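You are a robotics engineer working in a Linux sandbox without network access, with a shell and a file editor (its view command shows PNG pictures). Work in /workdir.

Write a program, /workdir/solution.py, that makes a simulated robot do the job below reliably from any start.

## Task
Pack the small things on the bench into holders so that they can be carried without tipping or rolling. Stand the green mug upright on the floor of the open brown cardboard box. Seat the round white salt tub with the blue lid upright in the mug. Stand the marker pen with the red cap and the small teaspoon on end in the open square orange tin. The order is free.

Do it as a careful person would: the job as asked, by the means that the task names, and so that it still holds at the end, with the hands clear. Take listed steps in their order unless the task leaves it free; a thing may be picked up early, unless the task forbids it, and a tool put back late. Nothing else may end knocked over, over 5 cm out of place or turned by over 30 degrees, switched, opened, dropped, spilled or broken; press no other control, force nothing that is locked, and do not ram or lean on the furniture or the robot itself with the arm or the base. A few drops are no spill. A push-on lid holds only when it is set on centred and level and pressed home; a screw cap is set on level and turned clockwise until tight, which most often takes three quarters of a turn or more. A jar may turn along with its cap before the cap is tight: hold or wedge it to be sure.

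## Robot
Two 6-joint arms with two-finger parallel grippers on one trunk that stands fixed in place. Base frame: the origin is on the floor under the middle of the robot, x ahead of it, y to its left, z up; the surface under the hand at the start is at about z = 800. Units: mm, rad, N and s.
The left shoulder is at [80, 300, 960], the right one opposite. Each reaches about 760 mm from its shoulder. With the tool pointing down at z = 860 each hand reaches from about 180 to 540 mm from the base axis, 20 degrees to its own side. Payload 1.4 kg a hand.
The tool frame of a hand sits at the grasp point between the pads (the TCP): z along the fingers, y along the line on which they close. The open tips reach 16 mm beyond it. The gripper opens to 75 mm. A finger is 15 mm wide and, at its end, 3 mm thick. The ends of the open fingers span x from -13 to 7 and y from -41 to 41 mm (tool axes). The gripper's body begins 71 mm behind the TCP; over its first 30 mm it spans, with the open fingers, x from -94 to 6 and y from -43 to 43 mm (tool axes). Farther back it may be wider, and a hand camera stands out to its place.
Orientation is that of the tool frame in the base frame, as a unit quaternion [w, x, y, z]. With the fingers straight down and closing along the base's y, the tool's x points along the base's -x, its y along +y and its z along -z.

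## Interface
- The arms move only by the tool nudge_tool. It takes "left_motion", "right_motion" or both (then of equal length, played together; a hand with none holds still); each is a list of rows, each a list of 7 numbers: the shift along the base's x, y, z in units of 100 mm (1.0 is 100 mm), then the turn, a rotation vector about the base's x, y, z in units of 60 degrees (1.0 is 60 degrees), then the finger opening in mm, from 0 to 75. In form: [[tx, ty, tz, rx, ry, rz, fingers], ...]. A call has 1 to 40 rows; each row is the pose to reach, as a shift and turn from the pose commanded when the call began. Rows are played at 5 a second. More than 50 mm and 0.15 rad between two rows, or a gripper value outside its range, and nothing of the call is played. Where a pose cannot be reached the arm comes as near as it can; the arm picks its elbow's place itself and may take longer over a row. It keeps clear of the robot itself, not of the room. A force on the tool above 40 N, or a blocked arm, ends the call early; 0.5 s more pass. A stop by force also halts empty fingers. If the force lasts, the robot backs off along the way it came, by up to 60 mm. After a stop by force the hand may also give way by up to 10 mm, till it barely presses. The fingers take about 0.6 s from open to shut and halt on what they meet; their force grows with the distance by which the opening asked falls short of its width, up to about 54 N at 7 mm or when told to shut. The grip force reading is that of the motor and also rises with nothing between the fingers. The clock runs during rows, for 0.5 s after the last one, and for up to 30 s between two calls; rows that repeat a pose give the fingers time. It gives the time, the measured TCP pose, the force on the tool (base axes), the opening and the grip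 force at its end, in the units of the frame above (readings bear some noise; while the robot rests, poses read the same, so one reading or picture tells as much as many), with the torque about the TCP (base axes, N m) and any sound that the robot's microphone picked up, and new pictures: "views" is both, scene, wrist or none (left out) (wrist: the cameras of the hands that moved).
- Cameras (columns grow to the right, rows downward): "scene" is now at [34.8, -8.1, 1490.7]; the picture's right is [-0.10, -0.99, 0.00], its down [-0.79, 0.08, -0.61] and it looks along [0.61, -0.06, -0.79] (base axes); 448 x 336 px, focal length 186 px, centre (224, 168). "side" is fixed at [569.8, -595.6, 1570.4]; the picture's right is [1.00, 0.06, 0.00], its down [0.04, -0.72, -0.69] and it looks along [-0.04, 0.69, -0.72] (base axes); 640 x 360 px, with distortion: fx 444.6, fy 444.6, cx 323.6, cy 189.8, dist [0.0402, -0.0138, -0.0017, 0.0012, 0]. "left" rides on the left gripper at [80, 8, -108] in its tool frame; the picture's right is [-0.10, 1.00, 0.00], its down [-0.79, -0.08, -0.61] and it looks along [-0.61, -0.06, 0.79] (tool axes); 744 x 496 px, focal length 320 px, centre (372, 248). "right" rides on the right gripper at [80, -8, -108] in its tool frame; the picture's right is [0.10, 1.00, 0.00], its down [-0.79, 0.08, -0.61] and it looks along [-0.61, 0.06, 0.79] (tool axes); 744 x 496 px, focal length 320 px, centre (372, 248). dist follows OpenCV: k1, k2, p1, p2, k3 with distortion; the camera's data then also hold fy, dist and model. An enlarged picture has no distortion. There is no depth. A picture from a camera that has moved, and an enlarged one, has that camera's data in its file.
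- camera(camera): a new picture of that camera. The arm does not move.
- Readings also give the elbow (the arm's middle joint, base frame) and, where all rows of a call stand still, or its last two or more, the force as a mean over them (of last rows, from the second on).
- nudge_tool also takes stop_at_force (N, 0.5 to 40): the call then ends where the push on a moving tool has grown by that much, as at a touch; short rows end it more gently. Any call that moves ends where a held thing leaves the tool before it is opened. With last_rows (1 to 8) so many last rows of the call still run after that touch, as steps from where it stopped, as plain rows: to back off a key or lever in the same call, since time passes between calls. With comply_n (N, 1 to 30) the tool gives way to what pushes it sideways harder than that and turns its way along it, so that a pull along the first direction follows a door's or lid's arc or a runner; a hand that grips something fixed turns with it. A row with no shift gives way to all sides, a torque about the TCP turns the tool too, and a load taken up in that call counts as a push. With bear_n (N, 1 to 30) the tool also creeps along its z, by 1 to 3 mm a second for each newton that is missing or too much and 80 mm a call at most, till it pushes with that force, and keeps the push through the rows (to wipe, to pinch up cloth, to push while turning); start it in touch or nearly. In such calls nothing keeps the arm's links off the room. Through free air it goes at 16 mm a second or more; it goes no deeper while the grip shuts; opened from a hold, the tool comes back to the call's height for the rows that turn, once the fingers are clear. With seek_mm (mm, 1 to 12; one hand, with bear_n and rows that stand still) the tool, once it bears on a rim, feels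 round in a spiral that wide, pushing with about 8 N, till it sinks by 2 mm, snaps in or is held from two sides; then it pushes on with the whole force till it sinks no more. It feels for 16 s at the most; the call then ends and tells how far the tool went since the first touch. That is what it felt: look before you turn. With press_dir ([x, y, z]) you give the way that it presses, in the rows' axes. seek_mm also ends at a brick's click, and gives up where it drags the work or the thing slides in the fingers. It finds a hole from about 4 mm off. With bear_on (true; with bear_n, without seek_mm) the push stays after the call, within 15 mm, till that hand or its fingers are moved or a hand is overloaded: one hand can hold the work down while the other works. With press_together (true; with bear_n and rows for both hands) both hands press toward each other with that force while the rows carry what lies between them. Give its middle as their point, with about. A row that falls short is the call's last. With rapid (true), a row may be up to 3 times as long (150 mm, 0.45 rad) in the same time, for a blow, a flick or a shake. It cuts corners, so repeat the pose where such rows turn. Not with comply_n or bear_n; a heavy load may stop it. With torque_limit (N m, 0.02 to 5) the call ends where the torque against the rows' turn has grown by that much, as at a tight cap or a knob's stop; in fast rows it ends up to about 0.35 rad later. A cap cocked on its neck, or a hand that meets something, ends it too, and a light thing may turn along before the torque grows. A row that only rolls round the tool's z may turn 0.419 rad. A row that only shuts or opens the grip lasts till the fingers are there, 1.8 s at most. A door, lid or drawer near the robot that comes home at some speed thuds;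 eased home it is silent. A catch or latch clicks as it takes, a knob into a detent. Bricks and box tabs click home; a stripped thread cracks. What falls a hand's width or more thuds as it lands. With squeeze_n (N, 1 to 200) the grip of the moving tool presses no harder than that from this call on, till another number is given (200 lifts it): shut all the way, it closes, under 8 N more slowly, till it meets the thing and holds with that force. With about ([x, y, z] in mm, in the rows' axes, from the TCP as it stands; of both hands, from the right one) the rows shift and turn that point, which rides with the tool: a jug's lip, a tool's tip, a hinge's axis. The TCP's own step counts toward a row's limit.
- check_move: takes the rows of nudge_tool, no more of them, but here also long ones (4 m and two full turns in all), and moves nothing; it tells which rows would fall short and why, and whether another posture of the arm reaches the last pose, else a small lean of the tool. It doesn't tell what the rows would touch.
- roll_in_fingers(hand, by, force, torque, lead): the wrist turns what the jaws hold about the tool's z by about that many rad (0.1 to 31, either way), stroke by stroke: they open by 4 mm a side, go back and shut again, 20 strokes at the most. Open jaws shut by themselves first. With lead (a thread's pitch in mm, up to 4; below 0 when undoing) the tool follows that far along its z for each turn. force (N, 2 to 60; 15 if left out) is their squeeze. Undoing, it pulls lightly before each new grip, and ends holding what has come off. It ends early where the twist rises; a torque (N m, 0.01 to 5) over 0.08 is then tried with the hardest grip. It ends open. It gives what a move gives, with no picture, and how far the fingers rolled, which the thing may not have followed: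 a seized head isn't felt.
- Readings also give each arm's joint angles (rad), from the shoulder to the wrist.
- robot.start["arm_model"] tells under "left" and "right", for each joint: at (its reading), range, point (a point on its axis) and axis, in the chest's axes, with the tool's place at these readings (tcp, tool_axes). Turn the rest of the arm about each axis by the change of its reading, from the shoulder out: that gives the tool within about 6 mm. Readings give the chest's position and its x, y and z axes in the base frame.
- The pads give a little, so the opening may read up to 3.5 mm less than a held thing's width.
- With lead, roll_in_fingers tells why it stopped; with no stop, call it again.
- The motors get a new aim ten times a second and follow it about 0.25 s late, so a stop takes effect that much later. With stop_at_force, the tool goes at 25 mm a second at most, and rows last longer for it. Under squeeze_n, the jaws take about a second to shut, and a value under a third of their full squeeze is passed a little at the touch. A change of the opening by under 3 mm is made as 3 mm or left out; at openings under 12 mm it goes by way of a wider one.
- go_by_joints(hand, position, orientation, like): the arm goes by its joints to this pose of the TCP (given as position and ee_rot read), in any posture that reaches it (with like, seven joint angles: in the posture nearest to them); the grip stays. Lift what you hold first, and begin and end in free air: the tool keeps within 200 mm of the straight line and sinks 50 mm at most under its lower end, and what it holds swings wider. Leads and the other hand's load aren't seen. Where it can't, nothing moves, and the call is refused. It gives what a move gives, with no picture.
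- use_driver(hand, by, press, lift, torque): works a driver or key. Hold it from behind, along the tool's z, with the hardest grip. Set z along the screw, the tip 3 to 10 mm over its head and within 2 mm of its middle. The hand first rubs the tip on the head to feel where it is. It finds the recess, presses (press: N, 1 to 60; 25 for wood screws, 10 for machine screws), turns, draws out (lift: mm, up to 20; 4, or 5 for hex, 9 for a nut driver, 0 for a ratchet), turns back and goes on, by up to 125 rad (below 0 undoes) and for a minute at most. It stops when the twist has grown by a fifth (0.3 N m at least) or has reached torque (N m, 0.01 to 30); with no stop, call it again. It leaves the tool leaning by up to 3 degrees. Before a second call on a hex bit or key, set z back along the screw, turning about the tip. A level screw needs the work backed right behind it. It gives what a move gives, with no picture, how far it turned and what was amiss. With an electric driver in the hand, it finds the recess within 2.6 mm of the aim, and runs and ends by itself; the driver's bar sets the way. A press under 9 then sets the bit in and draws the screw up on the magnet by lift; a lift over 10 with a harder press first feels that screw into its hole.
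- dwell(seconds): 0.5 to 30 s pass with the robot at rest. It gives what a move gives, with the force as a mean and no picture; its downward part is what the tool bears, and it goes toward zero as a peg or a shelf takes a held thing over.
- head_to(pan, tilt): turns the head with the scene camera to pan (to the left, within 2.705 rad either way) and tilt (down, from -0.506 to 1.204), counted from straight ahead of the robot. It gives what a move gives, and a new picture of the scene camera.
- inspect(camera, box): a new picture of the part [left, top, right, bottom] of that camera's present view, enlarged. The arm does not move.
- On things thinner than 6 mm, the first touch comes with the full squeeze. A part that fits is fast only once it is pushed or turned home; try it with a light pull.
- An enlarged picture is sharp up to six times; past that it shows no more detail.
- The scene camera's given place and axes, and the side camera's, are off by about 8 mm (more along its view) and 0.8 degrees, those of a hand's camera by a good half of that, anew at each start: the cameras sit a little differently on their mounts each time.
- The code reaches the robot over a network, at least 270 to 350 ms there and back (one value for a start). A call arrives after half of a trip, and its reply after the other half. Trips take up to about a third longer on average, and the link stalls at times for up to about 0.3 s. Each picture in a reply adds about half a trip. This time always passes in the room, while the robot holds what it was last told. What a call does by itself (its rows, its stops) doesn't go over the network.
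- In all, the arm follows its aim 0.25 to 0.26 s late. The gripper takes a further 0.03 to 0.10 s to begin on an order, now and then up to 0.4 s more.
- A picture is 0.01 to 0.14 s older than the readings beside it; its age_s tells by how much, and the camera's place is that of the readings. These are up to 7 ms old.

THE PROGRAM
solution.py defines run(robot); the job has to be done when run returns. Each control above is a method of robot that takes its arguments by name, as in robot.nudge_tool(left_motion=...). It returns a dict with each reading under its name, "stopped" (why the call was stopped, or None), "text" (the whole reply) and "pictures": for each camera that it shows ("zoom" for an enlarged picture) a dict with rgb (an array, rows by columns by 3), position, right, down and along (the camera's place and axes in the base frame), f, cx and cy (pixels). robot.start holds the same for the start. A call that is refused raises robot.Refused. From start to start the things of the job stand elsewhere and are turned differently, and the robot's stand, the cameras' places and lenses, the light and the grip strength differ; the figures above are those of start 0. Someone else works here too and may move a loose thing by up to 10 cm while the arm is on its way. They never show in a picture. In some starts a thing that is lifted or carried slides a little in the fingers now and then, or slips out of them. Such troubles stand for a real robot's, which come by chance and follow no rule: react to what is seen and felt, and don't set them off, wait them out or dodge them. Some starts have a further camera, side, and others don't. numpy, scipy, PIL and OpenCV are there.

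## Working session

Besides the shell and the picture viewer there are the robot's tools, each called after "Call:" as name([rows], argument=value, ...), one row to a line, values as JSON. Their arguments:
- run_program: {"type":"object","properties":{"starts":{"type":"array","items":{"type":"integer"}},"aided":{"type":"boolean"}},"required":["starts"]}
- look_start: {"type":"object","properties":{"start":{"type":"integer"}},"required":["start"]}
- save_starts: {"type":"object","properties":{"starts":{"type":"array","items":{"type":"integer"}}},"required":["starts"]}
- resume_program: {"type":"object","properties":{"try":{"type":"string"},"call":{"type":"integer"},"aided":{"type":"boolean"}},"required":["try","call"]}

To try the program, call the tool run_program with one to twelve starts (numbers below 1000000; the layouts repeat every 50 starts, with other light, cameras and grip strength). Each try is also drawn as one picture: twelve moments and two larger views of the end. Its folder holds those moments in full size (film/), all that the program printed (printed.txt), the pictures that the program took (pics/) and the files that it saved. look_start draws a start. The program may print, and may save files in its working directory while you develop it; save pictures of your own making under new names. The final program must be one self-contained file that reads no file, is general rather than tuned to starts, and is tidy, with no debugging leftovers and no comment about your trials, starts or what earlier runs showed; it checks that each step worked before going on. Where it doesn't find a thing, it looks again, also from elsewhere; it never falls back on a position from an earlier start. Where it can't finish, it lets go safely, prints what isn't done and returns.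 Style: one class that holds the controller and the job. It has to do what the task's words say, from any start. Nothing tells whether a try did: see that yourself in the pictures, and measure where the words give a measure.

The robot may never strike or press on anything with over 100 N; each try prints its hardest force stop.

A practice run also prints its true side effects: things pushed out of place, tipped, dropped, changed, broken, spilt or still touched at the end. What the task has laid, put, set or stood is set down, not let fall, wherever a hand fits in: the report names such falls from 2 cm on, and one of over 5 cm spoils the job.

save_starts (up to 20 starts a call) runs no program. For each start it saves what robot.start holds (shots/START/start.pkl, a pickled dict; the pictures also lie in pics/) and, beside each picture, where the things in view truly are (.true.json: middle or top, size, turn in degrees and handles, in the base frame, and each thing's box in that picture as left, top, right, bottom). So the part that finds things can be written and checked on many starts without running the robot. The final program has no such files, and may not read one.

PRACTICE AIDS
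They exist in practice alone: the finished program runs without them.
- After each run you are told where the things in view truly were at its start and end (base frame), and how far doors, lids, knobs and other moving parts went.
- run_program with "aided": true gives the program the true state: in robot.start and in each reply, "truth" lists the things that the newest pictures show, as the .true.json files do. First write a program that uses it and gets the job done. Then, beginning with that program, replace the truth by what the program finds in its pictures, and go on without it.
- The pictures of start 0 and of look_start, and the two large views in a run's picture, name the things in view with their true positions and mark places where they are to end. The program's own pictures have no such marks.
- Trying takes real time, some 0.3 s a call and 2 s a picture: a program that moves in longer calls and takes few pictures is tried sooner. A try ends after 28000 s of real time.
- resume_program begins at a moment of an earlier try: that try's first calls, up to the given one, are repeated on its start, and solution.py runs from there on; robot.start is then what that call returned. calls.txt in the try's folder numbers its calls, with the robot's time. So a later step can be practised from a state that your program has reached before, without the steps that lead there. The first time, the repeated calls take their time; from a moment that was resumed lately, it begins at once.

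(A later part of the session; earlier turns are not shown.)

```bash
cd /workdir/dev && wc -l src/*.py && cat src/60_base.py
```

```text
  227 src/10_geometry.py
  142 src/20_views.py
  139 src/30_shapes.py
  167 src/40_finding.py
  121 src/50_choices.py
  313 src/60_base.py
   94 src/65_look.py
   97 src/70_plan.py
  216 src/80_job.py
 1516 total
# ----------------------------------------------------------------------------------- the job

WORK_AREA = grid([215, 900], [-580, 520], [BENCH, BENCH + 90])
FOCAL_LENGTHS = {"scene": (1050, 1050), "left": (560, 1300), "right": (560, 1300)}
OTHER = {"left": "right", "right": "left"}
SLENDER = ("pen", "spoon")
LOOK_BACK = 65.0
MOST_TRIES = 8
MOST = np.repeat([8.0, 0.05], 3)


class Packer:
    """Controls the robot and does the packing.  A step that goes wrong raises RuntimeError."""

    def __init__(self, robot):
        self.robot, self.state = robot, robot.start
        pictures = robot.start["pictures"]
        self.cameras = {name: make_view(name, pictures[name]) for name in FOCAL_LENGTHS}
        self.hands = {hand: Bunch(opening=WIDE_OPEN, load=0.0, held=None, origin=None, grip=None,
                                  mount=inverse(self.reading(hand)) @ self.cameras[hand].pose,
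                                  mount_error=np.zeros(3), sightings=[], model=None, misses=[]) for hand in SIDE}
        self.overview = self.bench_map = None
        self.poses = {}
        self.random = np.random.default_rng(0)

    # ---- readings

    def call(self, control, **arguments):
        reply = getattr(self.robot, control)(**arguments)
        if "left_position" in reply:
            self.state = reply
        return reply

    def reading(self, hand):
        w, x, y, z = self.state[hand + "_ee_rot"]
        return frame(self.state[hand + "_position"], Rotation.from_quat([x, y, z, w]).as_matrix())

    def error(self, hand, readings):
        """The learnt step from tool poses as read to where they truly are."""
        model = self.hands[hand].model
        if model is None:
            return np.zeros(readings.shape[:-2] + (6,))
        terms, angles = error_terms(hand, readings, self.hands[hand].load)
        return terms @ model.faults + likeness(angles, model.angles) @ model.rest

    def as_true(self, hand, readings):
        return nudged(readings, self.error(hand, readings))

    def as_read(self, hand, poses, rounds=4):
        readings = poses
        for _ in range(rounds):
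            readings = nudged(poses, -self.error(hand, readings))
        return readings

    def tool(self, hand):
        return self.as_true(hand, self.reading(hand))

    def others(self, name):
        return {other: pose for other, pose in self.poses.items() if other != name}

    # ---- moves

    def nudge(self, hand, steps, **options):
        rows = np.asarray(steps) / np.repeat([100, np.pi / 3], 3)
        rows = [row + [float(self.hands[hand].opening)] for row in rows.tolist()]
        stopped = self.call("nudge_tool", **{hand + "_motion": rows}, **options)["stopped"]
        if stopped:
            raise RuntimeError(f"the {hand} arm was stopped ({stopped})")

    def set_fingers(self, hand, opening, **options):
        self.hands[hand].opening = opening
        self.nudge(hand, np.zeros((5, 6)), **options)

    def loosen(self, hand):
        self.set_fingers(hand, min(self.state[hand + "_width"] + 20, WIDE_OPEN))

    def brace(self, hand, readings):
        state = self.hands[hand]
        if not state.held:
            return np.zeros(6)
        centre = apply(inverse(state.grip), bulk_of(state.held).mean(0, keepdims=True))
        return bracing(hand, readings, state.load, centre)

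    def unlock_elbow(self, hand):
        """An elbow that has gone past straight folds back only by way of a stretch and a nod."""
        arm = solve_arm(hand, self.reading(hand))
        out, nod = unit(arm.points[3] - arm.points[1]), 0.14 * arm.axes[3]
        swept = np.cross(nod, place_of(self.reading(hand)) - arm.points[3])
        self.nudge(hand, [np.append(8 * out, 0 * nod)])
        self.nudge(hand, [np.append(swept - 3 * out, nod)])

    def follow(self, hand, path, pace):
        """Run along a dense path of true poses at about pace mm a row, easing in and out."""
        path = within_reach(hand, self.as_read(hand, path))
        path = nudged(path, self.brace(hand, path))
        steps = step_to(path[1:], path[:-1])
        rows = np.maximum(norm(steps[:, :3]), 300 * norm(steps[:, 3:])) / pace
        rows = np.append(0, np.cumsum(rows + 1e-6))
        count = int(np.ceil(rows[-1])) + 2
        speeds = np.minimum(np.minimum(np.arange(count), np.arange(count)[::-1]) + 1, 3)
        at = np.interp(np.cumsum(speeds) / speeds.sum() * rows[-1], rows, np.arange(len(rows)))
        index = np.minimum(at.astype(int), len(steps) - 1)
        poses = np.concatenate([path[:1], nudged(path[index], steps[index] * (at - index)[:, None])])
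        for first in range(0, count, 22):
            self.nudge(hand, step_to(poses[first + 1:first + 23], poses[first]))
            if self.state[hand + "_joint angles"][3] < FOREARM_BEND - 0.05:
                self.unlock_elbow(hand)
                raise RuntimeError(f"the {hand} arm was overstretched")

    def shortfall(self, hand, goal):
        return step_to(within_reach(hand, self.as_read(hand, goal)), self.reading(hand))

    def settle(self, hand, goal, tolerance=1.5):
        """Make up for what the soft joints leave undone; returns about how many mm are left."""
        for _ in range(5):
            step = self.shortfall(hand, goal)
            size = max(norm(step[:3]), 80 * norm(step[3:]))
            if size < tolerance:
                break
            self.nudge(hand, [step * min(0.85, 10 / size)])
        return size

    def slide(self, hand, goal, pace=14):
        self.follow(hand, line(self.tool(hand), goal), pace)

    def travel(self, hand, goal):
        """Go to a pose by evenly turning joints, with the arm raised as far as the way needs."""
        state = self.hands[hand]
        ends = solve_arm(hand, np.array([self.reading(hand), self.as_read(hand, goal)])).angles
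        routes = []
        for raised in grid(*[[0, 0.08, 0.18, 0.3, 0.5]] * 2):
            stops = np.insert(ends, 1, ends - along(np.eye(6)[1], raised), axis=0)
            angles = np.concatenate([np.linspace(*stops[i:i + 2], n) for i, n in enumerate((8, 50, 8))])
            path = self.as_true(hand, pose_of_joints(hand, angles))
            room = clearance(hand, path, state.opening, self.poses)
            if state.held:
                load = apply(path @ inverse(state.grip), bulk_of(state.held))
                gaps = np.minimum(distance_to_things(self.poses, load), load[..., 2] - BENCH)
                room = np.minimum(room, gaps.min(1))
            moved = norm(np.diff(angles, axis=0))
            squeeze = max(min(room[0], room[-1], 15) - 7 - room.min(), 0)
            if squeeze < 12:
                routes.append((moved @ (1 + (np.maximum(35 - room[1:], 0) / 8) ** 2) + 10 * squeeze, path))
        if not routes:
            raise RuntimeError(f"the {hand} arm has no clear way")
        self.follow(hand, min(routes, key=lambda route: route[0])[1], 26 if state.held else 38)

    def park(self, hand):
        """Wait at the side, with the hand camera looking over the bench."""
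        side = SIDE[hand]
        goal = tool_pose([295, 370 * side, 1060], -42 * DEG * side, 55 * DEG)
        if norm(place_of(goal - self.tool(hand))) > 30:
            self.travel(hand, goal)

    # ---- pictures

    def place(self, view):
        """Give a picture its true pose, and mask the robot in it."""
        view.wood = self.cameras[view.camera].wood
        tools = dict(view.tools)
        if view.camera in SIDE:
            state = self.hands[view.camera]
            tools[view.camera] = self.as_true(view.camera, view.reading)
            view.pose = tools[view.camera] @ shifted(state.mount, state.mount_error)
        else:
            view.pose = self.cameras["scene"].pose
        for hand, tool in tools.items():
            for body in (PALM, *fingers_at(self.state[hand + "_width"])):
                hide(view, apply(tool, body), 5)
            if hand != view.camera:
                for ends, radius in zip(limbs_of(hand, tool), LIMB_RADII):
                    hide(view, np.concatenate(ends[:, None] + BALL * (radius + 6)), 3)
        return view

    def snap(self, camera, **zoom):
        reply = self.call("inspect" if zoom else "camera", camera=camera, **zoom)
        view = make_view(camera, reply["pictures"]["zoom" if zoom else camera])
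        view.tools = {hand: self.tool(hand) for hand in SIDE}
        if camera in SIDE:
            view.reading = view.pose @ inverse(self.hands[camera].mount)
        return view

    def close_view(self, camera, points):
        """An enlarged picture, stitched from as many tiles as it takes to show the points."""
        wide = self.cameras[camera]
        if camera in SIDE:
            wide.pose = self.tool(camera) @ self.hands[camera].mount
        whole = np.array(wide.seen.shape[::-1])
        pixels = np.clip(project(wide, points), 0, whole - 1)
        filling = 0.7 * wide.f * np.min(whole / (np.ptp(pixels, axis=0) + 1))
        scale = min(np.clip(filling, *FOCAL_LENGTHS[camera]) / wide.f, 6.0)
        tile = whole / scale
        counts = 1 + np.maximum(np.ceil((np.ptp(pixels, axis=0) / tile - 0.9) / 0.96), 0)
        size = tile * (1 + 0.96 * (counts - 1))
        corner = (pixels.min(0) + pixels.max(0) - size) / 2
        centre, canvas = (wide.centre - corner) * scale, tuple((size * scale).astype(int))
        total = np.zeros((*canvas[::-1], 4), np.float32)
        for index in grid(np.arange(counts[0]), np.arange(counts[1])):
            low = np.clip(corner + 0.5 + 0.96 * tile * index, 0, whole - tile)
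            view = self.snap(camera, box=np.append(low, low + tile).tolist())
            ratio = wide.f * scale / view.f
            warp = np.column_stack([np.eye(2) * ratio, centre - ratio * view.centre])
            total += cv2.warpAffine(np.dstack([view.rgb, view.seen]), warp, canvas)
        view.rgb = total[..., :3] / np.maximum(total[..., 3:], 1e-3)
        view.seen, view.f, view.centre = np.float32(total[..., 3] > 0.5), wide.f * scale, centre
        view.doubt = 3.0 if camera in SIDE else 0.7
        return self.place(view)

    # ---- calibration

    def anchor(self, view, reach=16):
        """Fix a hand picture's pose by the wood grain and learn from it, where that works."""
        match = register(view, self.bench_map, reach)
        if match is None:
            return False
        state = self.hands[view.camera]
        pixels, points = (part[::len(part) // 100 + 1] for part in match)
        terms, angles = error_terms(view.camera, view.reading, state.load)
        state.sightings.append(Bunch(
            f=view.f, centre=view.centre, reading=view.reading, pixels=pixels, terms=terms,
            lines=apply(inverse(self.overview.pose), points), angles=angles,
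            mount=shifted(state.mount, state.mount_error), error=self.error(view.camera, view.reading)))
        self.adjust([view.camera], np.zeros(6))
        self.place(view)
        return True

    def adjust(self, hands, head_spread):
        """Find the poses of the hands and the head camera that best explain all grain matches."""
        def covariance(group):
            terms = np.concatenate([one.terms for one in group])
            angles = np.array([one.angles for one in group])
            shared = likeness(angles, angles) + 0.06 * np.eye(len(angles))
            return terms @ terms.T + np.kron(shared, np.diag(UNEXPLAINED))

        def misfit(one, step):
            points = meet_level(nudged(self.overview.pose, head_step + step[:6]), one.lines)
            eye = nudged(one.reading, one.error + step[6:]) @ one.mount
            return (project(one, points, eye) - one.pixels).ravel() / 0.6

        groups = [self.hands[hand].sightings for hand in hands]
        sightings, head_step = sum(groups, []), np.zeros(6)
        priors = [np.linalg.inv(covariance(group)) for group in groups]
        prior = block_diag(np.diag((head_spread + 1e-6) ** -2), *priors)
        for _ in range(4):
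            normal = prior.copy()
            pull = -prior @ np.concatenate([head_step] + [one.error for one in sightings])
            for number, one in enumerate(sightings, 1):
                value, slopes = slopes_of(partial(misfit, one), np.tile(np.repeat([1e-2, 1e-5], 3), 2))
                index = np.r_[:6, 6 * number:6 * number + 6]
                normal[np.ix_(index, index)] += slopes.T @ slopes
                pull[index] -= slopes.T @ value
            steps = np.linalg.solve(normal, pull).reshape(-1, 6)
            head_step = head_step + steps[0]
            for one, step in zip(sightings, steps[1:]):
                one.error = one.error + step
        self.cameras["scene"].pose = self.overview.pose = nudged(self.overview.pose, head_step)
        for hand, group, weight in zip(hands, groups, priors):
            weights = weight @ np.concatenate([one.error for one in group])
            self.hands[hand].model = Bunch(
                faults=np.concatenate([one.terms for one in group]).T @ weights,
                angles=np.array([one.angles for one in group]),
                rest=weights.reshape(-1, 6) * UNEXPLAINED)

    def find_mount_error(self, hand, views):
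        """How far the camera sits from its nominal place, judged by where the fingertips show."""
        mount, view = self.hands[hand].mount, views[0]
        grey = np.percentile([one.rgb.mean(-1) for one in views], 75, axis=0).astype(np.float32)
        tips = [find_fingertip(grey, guess) for guess in project(view, FINGERTIPS, mount)]
        lines = unit(sight_lines(view, tips) @ mount[:3, :3].T)
        across = np.eye(3) - lines[:, :, None] * lines[:, None, :]
        eye = np.linalg.solve(across.sum(0), np.einsum("nij,nj->i", across, FINGERTIPS))
        return eye - place_of(mount)

    def calibrate_hand(self, hand):
        side, state, views = SIDE[hand], self.hands[hand], []
        for x, y, z, yaw, lean in ((400, 240, 180, -10, 5), (420, 170, 185, 30, 25),
                                   (630, 150, 215, -10, 55), (530, 70, 185, -25, 34),
                                   (340, 0, 185, -95, 15), (300, 300, 215, -45, 22)):
            self.travel(hand, tool_pose([x, side * y, BENCH + z], side * yaw * DEG, lean * DEG))
            views.append(self.snap(hand))
        self.park(hand)
        state.mount_error = self.find_mount_error(hand, views)
        self.cameras[hand].wood = wood_shade(views)
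        for _ in range(2):
            views = [view for view in views
                     if not self.anchor(self.place(view), 40 if state.model else 75)]
        print(hand, 'mount', state.mount_error, 'unmatched', [place_of(v.reading) for v in views])  #DBG
        if len(state.sightings) < 2:
            raise RuntimeError(f"the {hand} camera does not recognise the bench")
        print('park anchor',  #DBG
        self.anchor(self.close_view(hand, grid([400, 620], [0, 200 * side], [BENCH])), 40)
        )  #DBG

    def calibrate(self):
        for hand in SIDE:
            self.slide(hand, shifted(self.tool(hand), 95 * UP), 30)
            self.park(hand)
        head = make_view("scene", self.call("head_to", pan=0.0, tilt=0.95)["pictures"]["scene"])
        head.wood, self.cameras["scene"] = wood_shade([head]), head
        self.overview = self.close_view("scene", WORK_AREA)
        self.locate(("box", "tub", "mug"), [self.overview])
        heights = [fit([self.overview], name, pose, self.others(name), spread=(30, 30, 30, 0, 0, 0.5),
                       reach=12).pose[2, 3] - pose[2, 3] for name, pose in self.poses.items()]
        print('heights', np.array(heights))  #DBG
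        if heights:
            head.pose = self.overview.pose = shifted(head.pose, -np.median(heights) * UP)
        self.poses, self.bench_map = {}, grain(self.overview, map_points())[0]
        for hand in SIDE:
            self.calibrate_hand(hand)
        self.adjust(list(SIDE), np.array([7, 7, 2 if heights else 9] + [0.6 * DEG] * 3))
        self.bench_map = grain(self.overview, map_points())[0]
        self.locate(THINGS, [self.overview])
```

```bash
cd /workdir/dev && cat src/80_job.py
```

```text
    # ---- handling

    def grip(self, hand, name, grasp, opening):
        """Close in on a thing by sight and shut the fingers on it."""
        state, pose = self.hands[hand], self.poses[name]
        state.opening = opening
        state.misses.append(pose @ grasp)
        self.travel(hand, backed_off(pose @ grasp, LOOK_BACK))
        for distances in ([45, 32], [22, 14], [7, 0], [0]):
            view = self.place(self.snap(hand))
            if distances[0] > 20:
                self.anchor(view)
            match = fit([view], name, pose, self.others(name), (10, 10, 3, 0, 0, 0.1), reach=12)
            print('  take look', step_to(match.pose, pose) * [1, 1, 1, 57, 57, 57], round(match.score, 2), round(match.filled, 2), round(match.shown, 2))  #DBG
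            self.dump([view], 'take', {name: match.pose})  #DBG
            if match.score < 0.25 or match.filled < 0.65:
                raise RuntimeError(f"the {name} is not where it was")
            pose = match.pose
            for distance in distances:
                if self.settle(hand, backed_off(pose @ grasp, distance), 1.5 + distance / 20) > 20:
                    raise RuntimeError(f"the {hand} hand cannot get to the {name}")
        self.set_fingers(hand, 0, squeeze_n=JOBS[name].squeeze)
        print('  grip', self.state[hand + '_width'], self.state[hand + '_grasp_force'], self.state[hand + '_contact_force'], self.shortfall(hand, pose @ grasp)[:3])  #DBG
        if self.state[hand + "_width"] < 3:
            raise RuntimeError(f"the fingers missed the {name}")
        state.held, state.origin, state.grip = name, pose, inverse(pose) @ self.tool(hand)
        del self.poses[name], state.misses[-1]

    def pinching(self, hand):
        return self.hands[hand].opening == 0 and self.state[hand + "_width"] > 0.8

    def held_pose(self, hand):
        return self.tool(hand) @ inverse(self.hands[hand].grip)

    def lift(self, hand):
        """Take up the held thing's weight and raise it clear."""
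        state = self.hands[hand]
        lifted = shifted(self.tool(hand), rise_from(state.held, self.held_pose(hand), self.poses) * UP)
        if not state.load:
            state.load = JOBS[state.held].weight
            self.nudge(hand, along(self.brace(hand, self.reading(hand)), [0.3, 0.6, 1]))
        self.slide(hand, lifted)
        self.settle(hand, lifted, 5)
        self.check_grip(hand, [self.place(self.snap(hand))])

    def check_grip(self, hand, views):
        """See how the held thing sits in the fingers now."""
        state, tool = self.hands[hand], self.tool(hand)
        pose = tool @ inverse(state.grip)
        match = fit(views, state.held, pose, self.poses, (6, 3, 6, 0.06, 0.15, 0.06), tool, 12)
        print('  in hand', step_to(inverse(tool) @ match.pose @ state.grip, frame()) * [1, 1, 1, 57, 57, 57], round(match.score, 2), round(match.filled, 2), [round(t.share, 2) for t in match.traces], self.state[hand + '_width'])  #DBG
        self.dump(match.views, 'held', {**self.poses, state.held: match.pose})  #DBG
        if match.filled < 0.5 or not self.pinching(hand):
            raise RuntimeError(f"the {state.held} does not show in the hand")
        state.grip = inverse(match.pose) @ tool

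    def lower(self, hand, goal):
        """Go down to a pose in short steps till the held thing stands; returns the height left."""
        stalled = 0
        for _ in range(40):
            step, before = self.shortfall(hand, goal), self.tool(hand)
            if step[2] > 8 or stalled > (8 if step[2] > -4 else 30):
                break
            drop = np.clip(-step[2] / 2, 5, 11)
            step = np.clip(0.7 * step, -MOST, MOST)
            step[2] = -drop
            self.nudge(hand, [step / 2, step])
            sunk = (before - self.tool(hand))[2, 3]
            stalled = stalled + drop if sunk < 0.25 * drop else 0
            print('    lower', self.shortfall(hand, goal) * [1, 1, 1, 57, 57, 57], round(drop, 1), round(sunk, 1), self.state[hand + '_contact_force'])  #DBG
        return -self.shortfall(hand, goal)[2]

    def release(self, hand):
        """Hand the weight over, open the fingers and draw back."""
        state = self.hands[hand]
        self.nudge(hand, along(self.brace(hand, self.reading(hand)), [-0.25, -0.5, -0.7]))
        print('  unloaded', place_of(self.tool(hand)))  #DBG
        self.poses[state.held] = self.held_pose(hand)
        state.held, state.load = None, 0.0
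        self.loosen(hand)
        self.slide(hand, backed_off(self.tool(hand), LOOK_BACK))

    def put(self, hand, spots=None):
        """Set the held thing down in its holder, or on one of the given spots."""
        state = self.hands[hand]
        name, holder = state.held, JOBS[state.held].holder
        goals, costs = spots or self.seats(name)
        costs = costs + self.handling_costs(hand, name, goals, state.grip[None])[:, 0]
        print('  put cost', costs.min())  #DBG
        if costs.min() == np.inf:
            raise RuntimeError(f"the {name} cannot be set down as it is held")
        goal = goals[costs.argmin()]
        rise = rise_from(name, goal, self.poses) * UP
        self.travel(hand, shifted(goal, rise + 8 * UP) @ state.grip)
        for _ in range(3):
            self.settle(hand, shifted(goal, rise) @ state.grip)
            area = np.concatenate(corners_of(name, shifted(goal, along(rise, [0.3, 1]))))
            views = [self.close_view(camera, area) for camera in ("scene", OTHER[hand])]
            if not spots:
                match = fit(views, holder, self.poses[holder], self.others(holder), reach=12)
                print('  holder', step_to(match.pose, self.poses[holder]) * [1, 1, 1, 57, 57, 57], round(match.score, 2), [round(t.share, 2) for t in match.traces], [a.centre - b.centre for a, b in zip(match.views, views)])  #DBG
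                if match.score < 0.4:
                    self.find_again(hand, holder)
                goal = shifted(goal, place_of(match.pose - self.poses[holder]))
                self.poses[holder], views = match.pose, match.views
                for view in views:
                    view.doubt = 0.5
            self.check_grip(hand, views + [self.place(self.snap(hand))])
            if norm(self.shortfall(hand, shifted(goal, rise) @ state.grip)[:3]) < 6:
                break
        left = self.lower(hand, goal @ state.grip)
        if left > 15:
            raise RuntimeError(f"the {name} is caught on its way down")
        self.release(hand)

    def find_again(self, hand, holder):
        """Find a holder that is not where it was, along with what stands in or around it."""
        near = self.poses[holder][:3, 3] + grid([-190, 190], [-190, 190], [0, 100])
        views = [self.close_view(camera, near) for camera in ("scene", OTHER[hand])]
        self.locate([name for name in self.poses if name != "spoon"], views)
        self.dump(views, 'survey')  #DBG
        raise RuntimeError(f"the {holder} is not where it was")

    def tow_mug(self):
        """Draw a mug that is too far off to lift across the bench toward the robot."""
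        hand, grasp, pull = self.plan_tow()
        print('TOW', hand, place_of(grasp), _angles(self.poses['mug'] @ grasp), pull, 'call', len(self.robot.log))  #DBG
        opening, relief = (50, 12) if norm(apply(grasp, FINGER)[0, :2]) > 50 else (24, 28)
        self.grip(hand, "mug", grasp, opening)
        goal = shifted(self.tool(hand), pull)
        self.slide(hand, shifted(self.tool(hand), relief * UP + 4 * unit(pull)), 6)
        self.slide(hand, shifted(self.tool(hand), pull), 6)
        self.dump([self.place(self.snap(hand))], 'tow')  #DBG
        self.lower(hand, goal)
        self.release(hand)

    def transfer(self, name):
        """Bring a thing into its holder, or a step nearer to that."""
        for needed in (name, JOBS[name].holder):
            if needed not in self.poses:
                self.look_around(needed)
        move = self.plan(name)
        if name == "mug" and self.poses[name][2, 2] > 0.9 and move.cost > 25:
            return self.tow_mug()
        if move.cost == np.inf:
            raise RuntimeError(f"no hand can get at the {name}")
        hand = move.hand
        print('MOVE', name, move.hand, round(move.cost, 1), 'relay' if move.spots else '', place_of(move.grasp), _angles(self.poses[name] @ move.grasp), 'call', len(self.robot.log))  #DBG
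        self.grip(hand, name, move.grasp, JOBS[name].opening)
        for last in (False, False, True):
            self.lift(hand)
            try:
                return self.put(hand, move.spots)
            except RuntimeError as trouble:
                if last or not self.pinching(hand):
                    raise
                print(f"Trying again: {trouble}.")

    def let_go(self, hand):
        """Put back what a hand still holds after trouble, and bring the hand up empty."""
        state = self.hands[hand]
        if state.opening == 0:
            self.call("dwell", seconds=2)
            if state.held and self.pinching(hand):
                rise, drop = (rise_from(state.held, pose, self.poses) * UP
                              for pose in (self.held_pose(hand), state.origin))
                self.slide(hand, shifted(self.tool(hand), rise))
                self.travel(hand, shifted(state.origin, drop) @ state.grip)
                self.lower(hand, state.origin @ state.grip)
                return self.release(hand)
            state.held, state.load = None, 0.0
            self.loosen(hand)
        if self.tool(hand)[2, 3] < BENCH + 150:
            self.slide(hand, backed_off(self.tool(hand), LOOK_BACK))

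    def abandon(self, hand):
        """Set a thing that cannot be put back down on whatever is under it."""
        self.lower(hand, shifted(self.tool(hand), (BENCH + 20 - self.tool(hand)[2, 3]) * UP))
        self.release(hand)

    # ---- the whole job

    def done(self, name):
        return name in self.poses and self.inside(name, self.poses[name])

    def attempt(self, step, *arguments, times=1):
        """Whether a step works within so many attempts."""
        for _ in range(times):
            try:
                step(*arguments)
                return True
            except (RuntimeError, self.robot.Refused) as trouble:
                print(f"Trouble: {trouble}.")
        return False

    def run(self):
        tries = dict.fromkeys(JOBS, 0)
        ready = self.attempt(self.calibrate, times=2)
        while ready and self.attempt(self.survey, times=5):
            pending = [name for name in JOBS if not self.done(name) and tries[name] < MOST_TRIES
                       and (name != "tub" or self.done("mug"))]
            if not pending:
                break
            name = min(pending, key=lambda name: tries[name] // 4)
            tries[name] += 1
            self.attempt(self.transfer, name)
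        for hand in SIDE:
            if self.hands[hand].held:
                self.attempt(self.abandon, hand)
        undone = [f"the {name} is not in the {job.holder}" for name, job in JOBS.items()
                  if not self.done(name)]
        print("Not done: " + "; ".join(undone) + "." if undone else "All is packed.")


def run(robot):
    Packer(robot).run()
```

```bash
cd /workdir/dev && cat src/65_look.py src/70_plan.py src/50_choices.py
```

```text
    # ---- finding things

    def inside(self, name, pose):
        """Whether a thing at this pose stands in its holder as the job asks."""
        if name not in JOBS or JOBS[name].holder not in self.poses:
            return False
        holder = self.poses[JOBS[name].holder]
        x, y, _ = abs(place_of(inverse(holder) @ pose))
        if name == "mug":
            return pose[2, 2] > 0.98 and x < 50 and y < 60
        if name == "tub":
            return min(pose[2, 2], holder[2, 2]) > 0.98 and np.hypot(x, y) < 14
        return abs(pose[2, 0]) > 0.7 and max(x, y) < 45

    def fit_resting(self, name, pose, views):
        """Fit a thing that rests on the bench or in its holder."""
        others = self.others(name)
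        if not self.inside(name, pose):
            pose = at_rest(name, pose)
        elif name in SLENDER:
            return fit(views, name, pose, others, spread=(12, 12, 2, 0.2, 0.2, 0.5), reach=14)
        else:
            floor = self.poses[JOBS[name].holder][2, 3] + JOBS[name].seats[0, 2, 3]
            pose = shifted(at_rest(name, pose), (floor - BENCH) * UP)
        match = fit(views, name, pose, others, reach=max(9, 0.2 * THINGS[name].blob))
        if name in ("mug", "tub") and match.score > 0.35:
            alike = look_alikes(name, match.pose)
            evidence = [evidence_of([trace(view, name, one, others, 5) for view in match.views])
                        for one in alike]
            match = fit(views, name, alike[np.argmax(evidence)], others)
        return match

    def guesses(self, name, views):
        """Batches of poses to try for a thing: where it was, in its holder, then anywhere."""
        if name in self.poses:
            yield [self.poses[name]]
        yield search(views[0], name, rests_of(name)[0])
        if name in ("tub", "pen") and JOBS[name].holder in self.poses:
            seats, others = self.seats(name)[0][::5], self.others(name)
            evidence = [evidence_of([trace(view, name, seat, others, 7) for view in views])
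                        for seat in seats]
            yield seats[np.argsort(evidence)[-6:]]
        for view in views:
            yield [pose for rest in rests_of(name) for pose in search(view, name, rest)]

    def locate(self, names, views, thorough=True):
        """Update the poses of these things from the pictures; returns the names not found."""
        missing = []
        for name in names:
            for batch in islice(self.guesses(name, views), None if thorough else 1):
                matches = [self.fit_resting(name, pose, views) for pose in batch]
                print('  locate', name, [(place_of(m.pose), round(bearing(axis_of(m.pose, 0)) / DEG), round(m.score, 2), round(m.shown, 2)) for m in sorted(matches, key=lambda m: -m.score)[:2]])  #DBG
                matches = [match for match in matches if match.score > THINGS[name].sure
                           or name in SLENDER and self.inside(name, match.pose) and match.score > 0.35]
                if matches:
                    self.poses[name] = max(matches, key=lambda match: match.evidence).pose
                    break
            else:
                missing.append(name)
        return missing

    def survey(self):
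        """Park both hands and find all things afresh with the head camera and both hand cameras.

        Little shows of a slender thing in the tin.  One that was stood in it counts as still there
        if the tin has kept its place and the thing is nowhere on the bench.
        """
        for hand in SIDE:
            self.let_go(hand)
            self.park(hand)
        missing = list(THINGS)
        if all(name in self.poses for name in missing):
            area = np.concatenate([corners_of(*thing) for thing in self.poses.items()])
            missing = self.locate(missing, [self.close_view(one, area) for one in self.cameras], False)
        if missing:
            views = [self.close_view(camera, WORK_AREA) for camera in self.cameras]
            missing, self.overview = self.locate(missing, views), views[0]
            self.dump(views, 'survey')  #DBG
        for name in missing:
            if name not in SLENDER or not self.done(name):
                self.poses.pop(name, None)

    def look_around(self, name):
        """Search for a thing with the hand cameras from above the bench."""
        for hand, side in SIDE.items():
            for x, y, yaw, lean in ((400, 330, 0, 15), (380, 80, -45, 15), (580, 300, 0, 42),
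                                    (550, 70, -25, 42)):
                self.travel(hand, tool_pose([x, side * y, BENCH + 205], side * yaw * DEG, lean * DEG))
                if not self.locate([name], [self.place(self.snap(hand))]):
                    self.park(hand)
                    return
            self.park(hand)
        raise RuntimeError(f"the {name} is nowhere to be seen")

    # ---- planning

    def handling_costs(self, hand, name, poses, grasps, least_slack=3):
        """How awkward each grasp is for taking or leaving a thing at each pose; inf if it can't."""
        obstacles = self.others(name)
        rise = rise_from(name, poses[0], obstacles) * UP
        costs = np.full((len(poses), len(grasps)), np.inf)
        pairs = self.random.permutation(costs.size)[:60000]
        tools = poses[pairs // len(grasps)] @ grasps[pairs % len(grasps)]
        for shift, most in ((0 * rise, None), (rise, 4000)):
            near = np.flatnonzero(solve_arm(hand, shifted(tools, shift)).slack > -22)[:most]
            if not len(near):
                return costs
            pairs, tools = pairs[near], tools[near]
        stages = np.array([tools, backed_off(tools, LOOK_BACK), shifted(tools, rise)])
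        arm = solve_arm(hand, self.as_read(hand, stages, rounds=1))
        slack = arm.slack.min(0)
        room = clearance(hand, stages[:2], JOBS[name].opening, obstacles).min(0)
        cost = ((np.maximum(30 - slack, 0) / 8) ** 2 + (np.maximum(18 - room, 0) / 6) ** 2
                + arm.angles[0, :, 4:] ** 2 @ [2, 0.4] + 30 * tools[:, 2, 1] ** 4)
        for miss in self.hands[hand].misses:
            cost += 6 * np.exp(-norm(step_to(tools, miss) / np.repeat([30, 0.3], 3)) ** 2)
        costs.flat[pairs] = np.where((slack > least_slack) & (room > 1), cost, np.inf)
        return costs

    def seats(self, name):
        """The poses in which a thing counts as packed, and a cost for crowding its neighbours."""
        base = self.poses[JOBS[name].holder]
        seats = frame(place_of(base)) @ turn(UP, bearing(axis_of(base, 0))) @ JOBS[name].seats
        way_down = apply(seats, bulk_of(name)) + along(UP, [[[0]], [[35]], [[70]]])
        room = distance_to_things(self.others(name), way_down).min(axis=(0, 2))
        return seats, (np.maximum(12 - room, 0) / 5) ** 2

    def free_spots(self, name):
        """Poses on bare bench within easy reach, where a thing can be left for a better grasp."""
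        wood = colour_at(self.overview, "wood card", project(self.overview, map_points()[::5, ::5]))
        patches = cv2.connectedComponents(np.uint8(wood > 0.5), connectivity=4)[1]
        top = np.float32(patches == np.bincount(patches[patches > 0]).argmax())
        spots = grid(np.arange(300, 620, 35), np.arange(-385, 386, 35), [BENCH])
        around = spots[:, None] + drum((30, 0), (60, 0), (85, 0))
        bare = sample(top, (around - MAP_CORNER)[..., [1, 0]] / 5).mean(1)
        room = distance_to_things(self.others(name), spots + 10 * UP)
        costs = 50 * (1 - bare) + (np.maximum(110 - room, 0) / 12) ** 2
        free = (costs < 8) & (room > 83) & (norm(spots[:, :2]) < 600)
        poses = frame(spots[free])[:, None] @ turn(UP, np.arange(0, 360, 15) * DEG)
        return poses.reshape(-1, 4, 4), np.repeat(costs[free], poses.shape[1])

    def best_move(self, name, goals, goal_costs):
        """The cheapest hand and grasp to bring a thing to one of the goals."""
        grasps, grasp_costs = JOBS[name].grasps
        moves = []
        for hand in SIDE:
            take = grasp_costs + self.handling_costs(hand, name, self.poses[name][None], grasps)[0]
            order = np.argsort(take)[:max(np.isfinite(take).sum(), 1)]
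            leave = self.handling_costs(hand, name, goals, grasps[order]) + goal_costs[:, None]
            total = take[order] + leave.min(0)
            moves.append(Bunch(hand=hand, grasp=grasps[order[total.argmin()]], cost=total.min(),
                               spots=None))
        return min(moves, key=lambda move: move.cost)

    def plan(self, name):
        """A move straight into the holder, or else to a spot from which that is easy."""
        seats, seat_costs = self.seats(name)
        direct = self.best_move(name, seats, seat_costs)
        spots, spot_costs = self.free_spots(name)
        if direct.cost < 12 or not len(spots):
            return direct
        grasps, grasp_costs = JOBS[name].grasps
        onward = 40 + norm(place_of(spots) - [400, 0, BENCH]) / 30
        for hand in SIDE:
            leave = self.handling_costs(hand, name, seats, grasps) + seat_costs[:, None]
            finish = grasp_costs + leave.min(0)
            order = np.argsort(finish)[:40]
            take = self.handling_costs(hand, name, spots, grasps[order])
            onward = np.minimum(onward, np.min(take + finish[order], axis=1))
        relay = self.best_move(name, spots, spot_costs + onward + 5)
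        relay.spots = spots, spot_costs + onward
        return direct if direct.cost <= relay.cost else relay

    def plan_tow(self):
        """The hand, grasp and pull that bring the mug nearer."""
        pose, (grasps, grasp_costs), options = self.poses["mug"], towing_grasps(), []
        for hand in SIDE:
            swerve, length = grid(np.r_[-45:46:15] * DEG, [45, 65, 85, 105]).T
            pulls = length[:, None] * heading(bearing(arm_base(hand) - place_of(pose)) + swerve)
            ends = shifted(pose, pulls)
            room = distance_to_things(self.others("mug"), apply(ends, bulk_of("mug"))).min(1)
            costs = (grasp_costs + self.handling_costs(hand, "mug", pose[None], grasps, least_slack=-6)
                     + self.handling_costs(hand, "mug", ends, grasps)
                     + (np.maximum(25 - room, 0) - length * np.cos(swerve) / 10)[:, None])
            end, grasp = np.unravel_index(costs.argmin(), costs.shape)
            options.append((costs.min(), hand, grasps[grasp], pulls[end]))
        cost, *choice = min(options, key=lambda option: option[0])
        if cost == np.inf:
            raise RuntimeError("no hand can get at the mug")
        return choice

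# ------------------------------------------------------------------------- grasps and places

BOX_FLOOR, MUG_FLOOR, TIN_FLOOR = 4.0, 7.0, 6.0


def by_fingertip(point, yaw, lean):
    """A tool with the lower corners of its fingertips either side of a point."""
    return tool_pose(point, yaw, lean) @ frame(-FINGER[0])


def wall_pinches(at, side, lean, depth, beyond):
    """Fingers along the mug's wall, their tips this far under the rim and beyond the angle at."""
    point = ((37 - beyond ** 2 / 140)[:, None] * heading(at) + beyond[:, None] * heading(at + side)
             + along(UP, 95 - depth))
    return by_fingertip(point, at + side, lean)


def mug_grasps():
    """Pinches of the wall; the flatter the fingers lie, the less deep they can reach in."""
    at, side, lean = (grid(np.r_[45:316:10], [-90, 90], [-20, 0, 15, 28, 40, 50, 58, 66]) * DEG).T
    depth = 42 / np.maximum(np.tan(lean), 1.75)
    return wall_pinches(at, side, lean, depth, depth * np.tan(lean) / 2), 2 * lean ** 8


def towing_grasps():
    """Fingertip pinches of the mug's rim or handle, which reach farther but are too slight to carry."""
    at, side, lean, beyond = (grid(np.r_[40:321:5], [-90, 90], [62, 67, 72, 76, 80], [3, 7, 12])
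                              * [DEG, DEG, DEG, 1]).T
    depth = (beyond + 14) / np.tan(lean)
    skew, slant = (grid(np.r_[-45:46:5], [55, 62, 69]) * DEG).T
    handle = by_fingertip([69, 0, 60] - 12 * heading(skew), np.pi + skew, slant)
    return (np.concatenate([wall_pinches(at, side, lean, depth, beyond), handle]),
            np.concatenate([25 / depth + 15 / beyond, 8 * skew ** 2]))


def tub_grasps():
    yaw, lean = (grid(np.arange(0, 360, 10), [-20, 0, 15, 28, 38, 46, 54, 62, 70]) * DEG).T
    return tool_pose(108 * UP, yaw, lean), lean ** 2


def flat_grasps(places, costs, gap):
    """Pinches across a lying thing at these places, with the fingertips gap above the bench."""
    index, yaw, lean = grid(range(len(places)), [0, np.pi], np.arange(-35, 61, 7) * DEG).T
    tools = tool_pose(along(AHEAD, np.take(places, index.astype(int))), yaw, lean)
    tips = apply(tools, FINGER[[0, 2]])
    shift = (place_of(tools) - tips.mean(1)) * AHEAD / 2 + along(UP, gap - tips[..., 2].min(1))
    return shifted(tools, shift), np.take(costs, index.astype(int)) + 2 * lean ** 2


def mug_seats():
    x, y, yaw = grid([-27, -14, 0, 14, 27], [-37, -18, 0, 18, 37], np.arange(0, 360, 15) * DEG).T
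    seats = frame(np.column_stack([x, y, BOX_FLOOR + 0 * x])) @ turn(UP, yaw)
    return seats[np.all(abs(apply(seats, MUG_HANDLE)[..., :2]) < [63, 73], axis=(1, 2))]


def tub_seats():
    return frame(MUG_FLOOR * UP) @ turn(UP, np.arange(0, 360, 5) * DEG)


def tin_seats(ends):
    """A long thing on either end in the tin, with its foot and its top somewhere on a diagonal."""
    corner, roll, low, high = grid(np.r_[45:360:90] * DEG, np.r_[:360:15] * DEG,
                                   [-14, 0, 12, 21], [0, 12, 22]).T
    feet = along(AHEAD, low) + TIN_FLOOR * UP
    upright = turn(UP, corner) @ frame(feet) @ turn(LEFT, (high - low) / 110) @ turn(UP, roll)
    return np.concatenate([upright[high >= low] @ turn(LEFT, -np.arctan2(*(top - foot)[::2])) @ frame(-foot)
                           for foot, top in (ends, ends[::-1])])


PEN_ENDS = np.array([[-67.5, 0, 9], [67.5, 0, 9]])
SPOON_ENDS = np.array([[-70.0, 0, 3], [70.0, 0, 11]])

JOBS = {
    "mug": Bunch(holder="box", grasps=mug_grasps(), seats=mug_seats(),
                 opening=32, squeeze=200, weight=4.4),
    "tub": Bunch(holder="mug", grasps=tub_grasps(), seats=tub_seats(),
                 opening=WIDE_OPEN, squeeze=30, weight=3.0),
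    "pen": Bunch(holder="tin", grasps=flat_grasps([-56, 0, 56], [1, 0, 1], 1.5),
                 seats=tin_seats(PEN_ENDS), opening=36, squeeze=30, weight=0.2),
    "spoon": Bunch(holder="tin", grasps=flat_grasps([-55, -20, 52], [12, 1, 0], 0.0),
                   seats=tin_seats(SPOON_ENDS), opening=44, squeeze=40, weight=0.2),
}


def rise_from(name, pose, obstacles):
    """How far a thing must go straight up to be well clear of what stands close around it."""
    points = apply(pose, bulk_of(name))
    tops = [corners_of(other, place)[:, 2].max() for other, place in obstacles.items()
            if norm(place_of(pose - place)[:2]) < THINGS[other].solids[0].half[0]]
    return max(max(tops + [BENCH + 17]) + 18 - points[:, 2].min(), 0)


def rests_of(name):
    """The ways in which a thing can rest on the bench."""
    lying = turn(LEFT, np.pi / 2)
    extra = {"tub": [frame(29 * UP) @ lying],
             "mug": [frame(39 * UP) @ lying @ turn(UP, roll * DEG) for roll in (-63, 63)],
             "spoon": [frame(10 * UP) @ turn(LEFT, -3 * DEG) @ turn(AHEAD, np.pi)]}
    return [shifted(rest, BENCH * UP) for rest in [frame(), *extra.get(name, [])]]


def at_rest(name, pose):
    """The nearest pose in which a thing rests on the bench."""
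    rest = max(rests_of(name), key=lambda rest: rest[2, :3] @ pose[2, :3])
    level = np.argmin(abs(rest[2, :3]))
    rest = turn(UP, bearing(axis_of(pose, level)) - bearing(axis_of(rest, level))) @ rest
    centre = THINGS[name].solids[0].centre[None]
    return shifted(rest, (apply(pose, centre) - apply(rest, centre))[0] * [1, 1, 0])


def look_alikes(name, pose):
    """Poses of a round thing that are easily mistaken for this one: turned, slid or end for end."""
    if pose[2, 2] > 0.9:
        return pose @ turn(UP, np.arange(0, 360 / THINGS[name].symmetry, 12) * DEG)
    centre = THINGS[name].solids[0].centre
    flip, slid = grid([0, np.pi], np.arange(-28, 29, 4)).T
    places = (frame(apply(pose, centre[None]) * [1, 1, 0]) @ turn(UP, bearing(axis_of(pose, 2)) + flip)
              @ frame(along(AHEAD, slid - centre[2])))
    return np.concatenate([places @ rest for rest in rests_of(name)[1:]])
```

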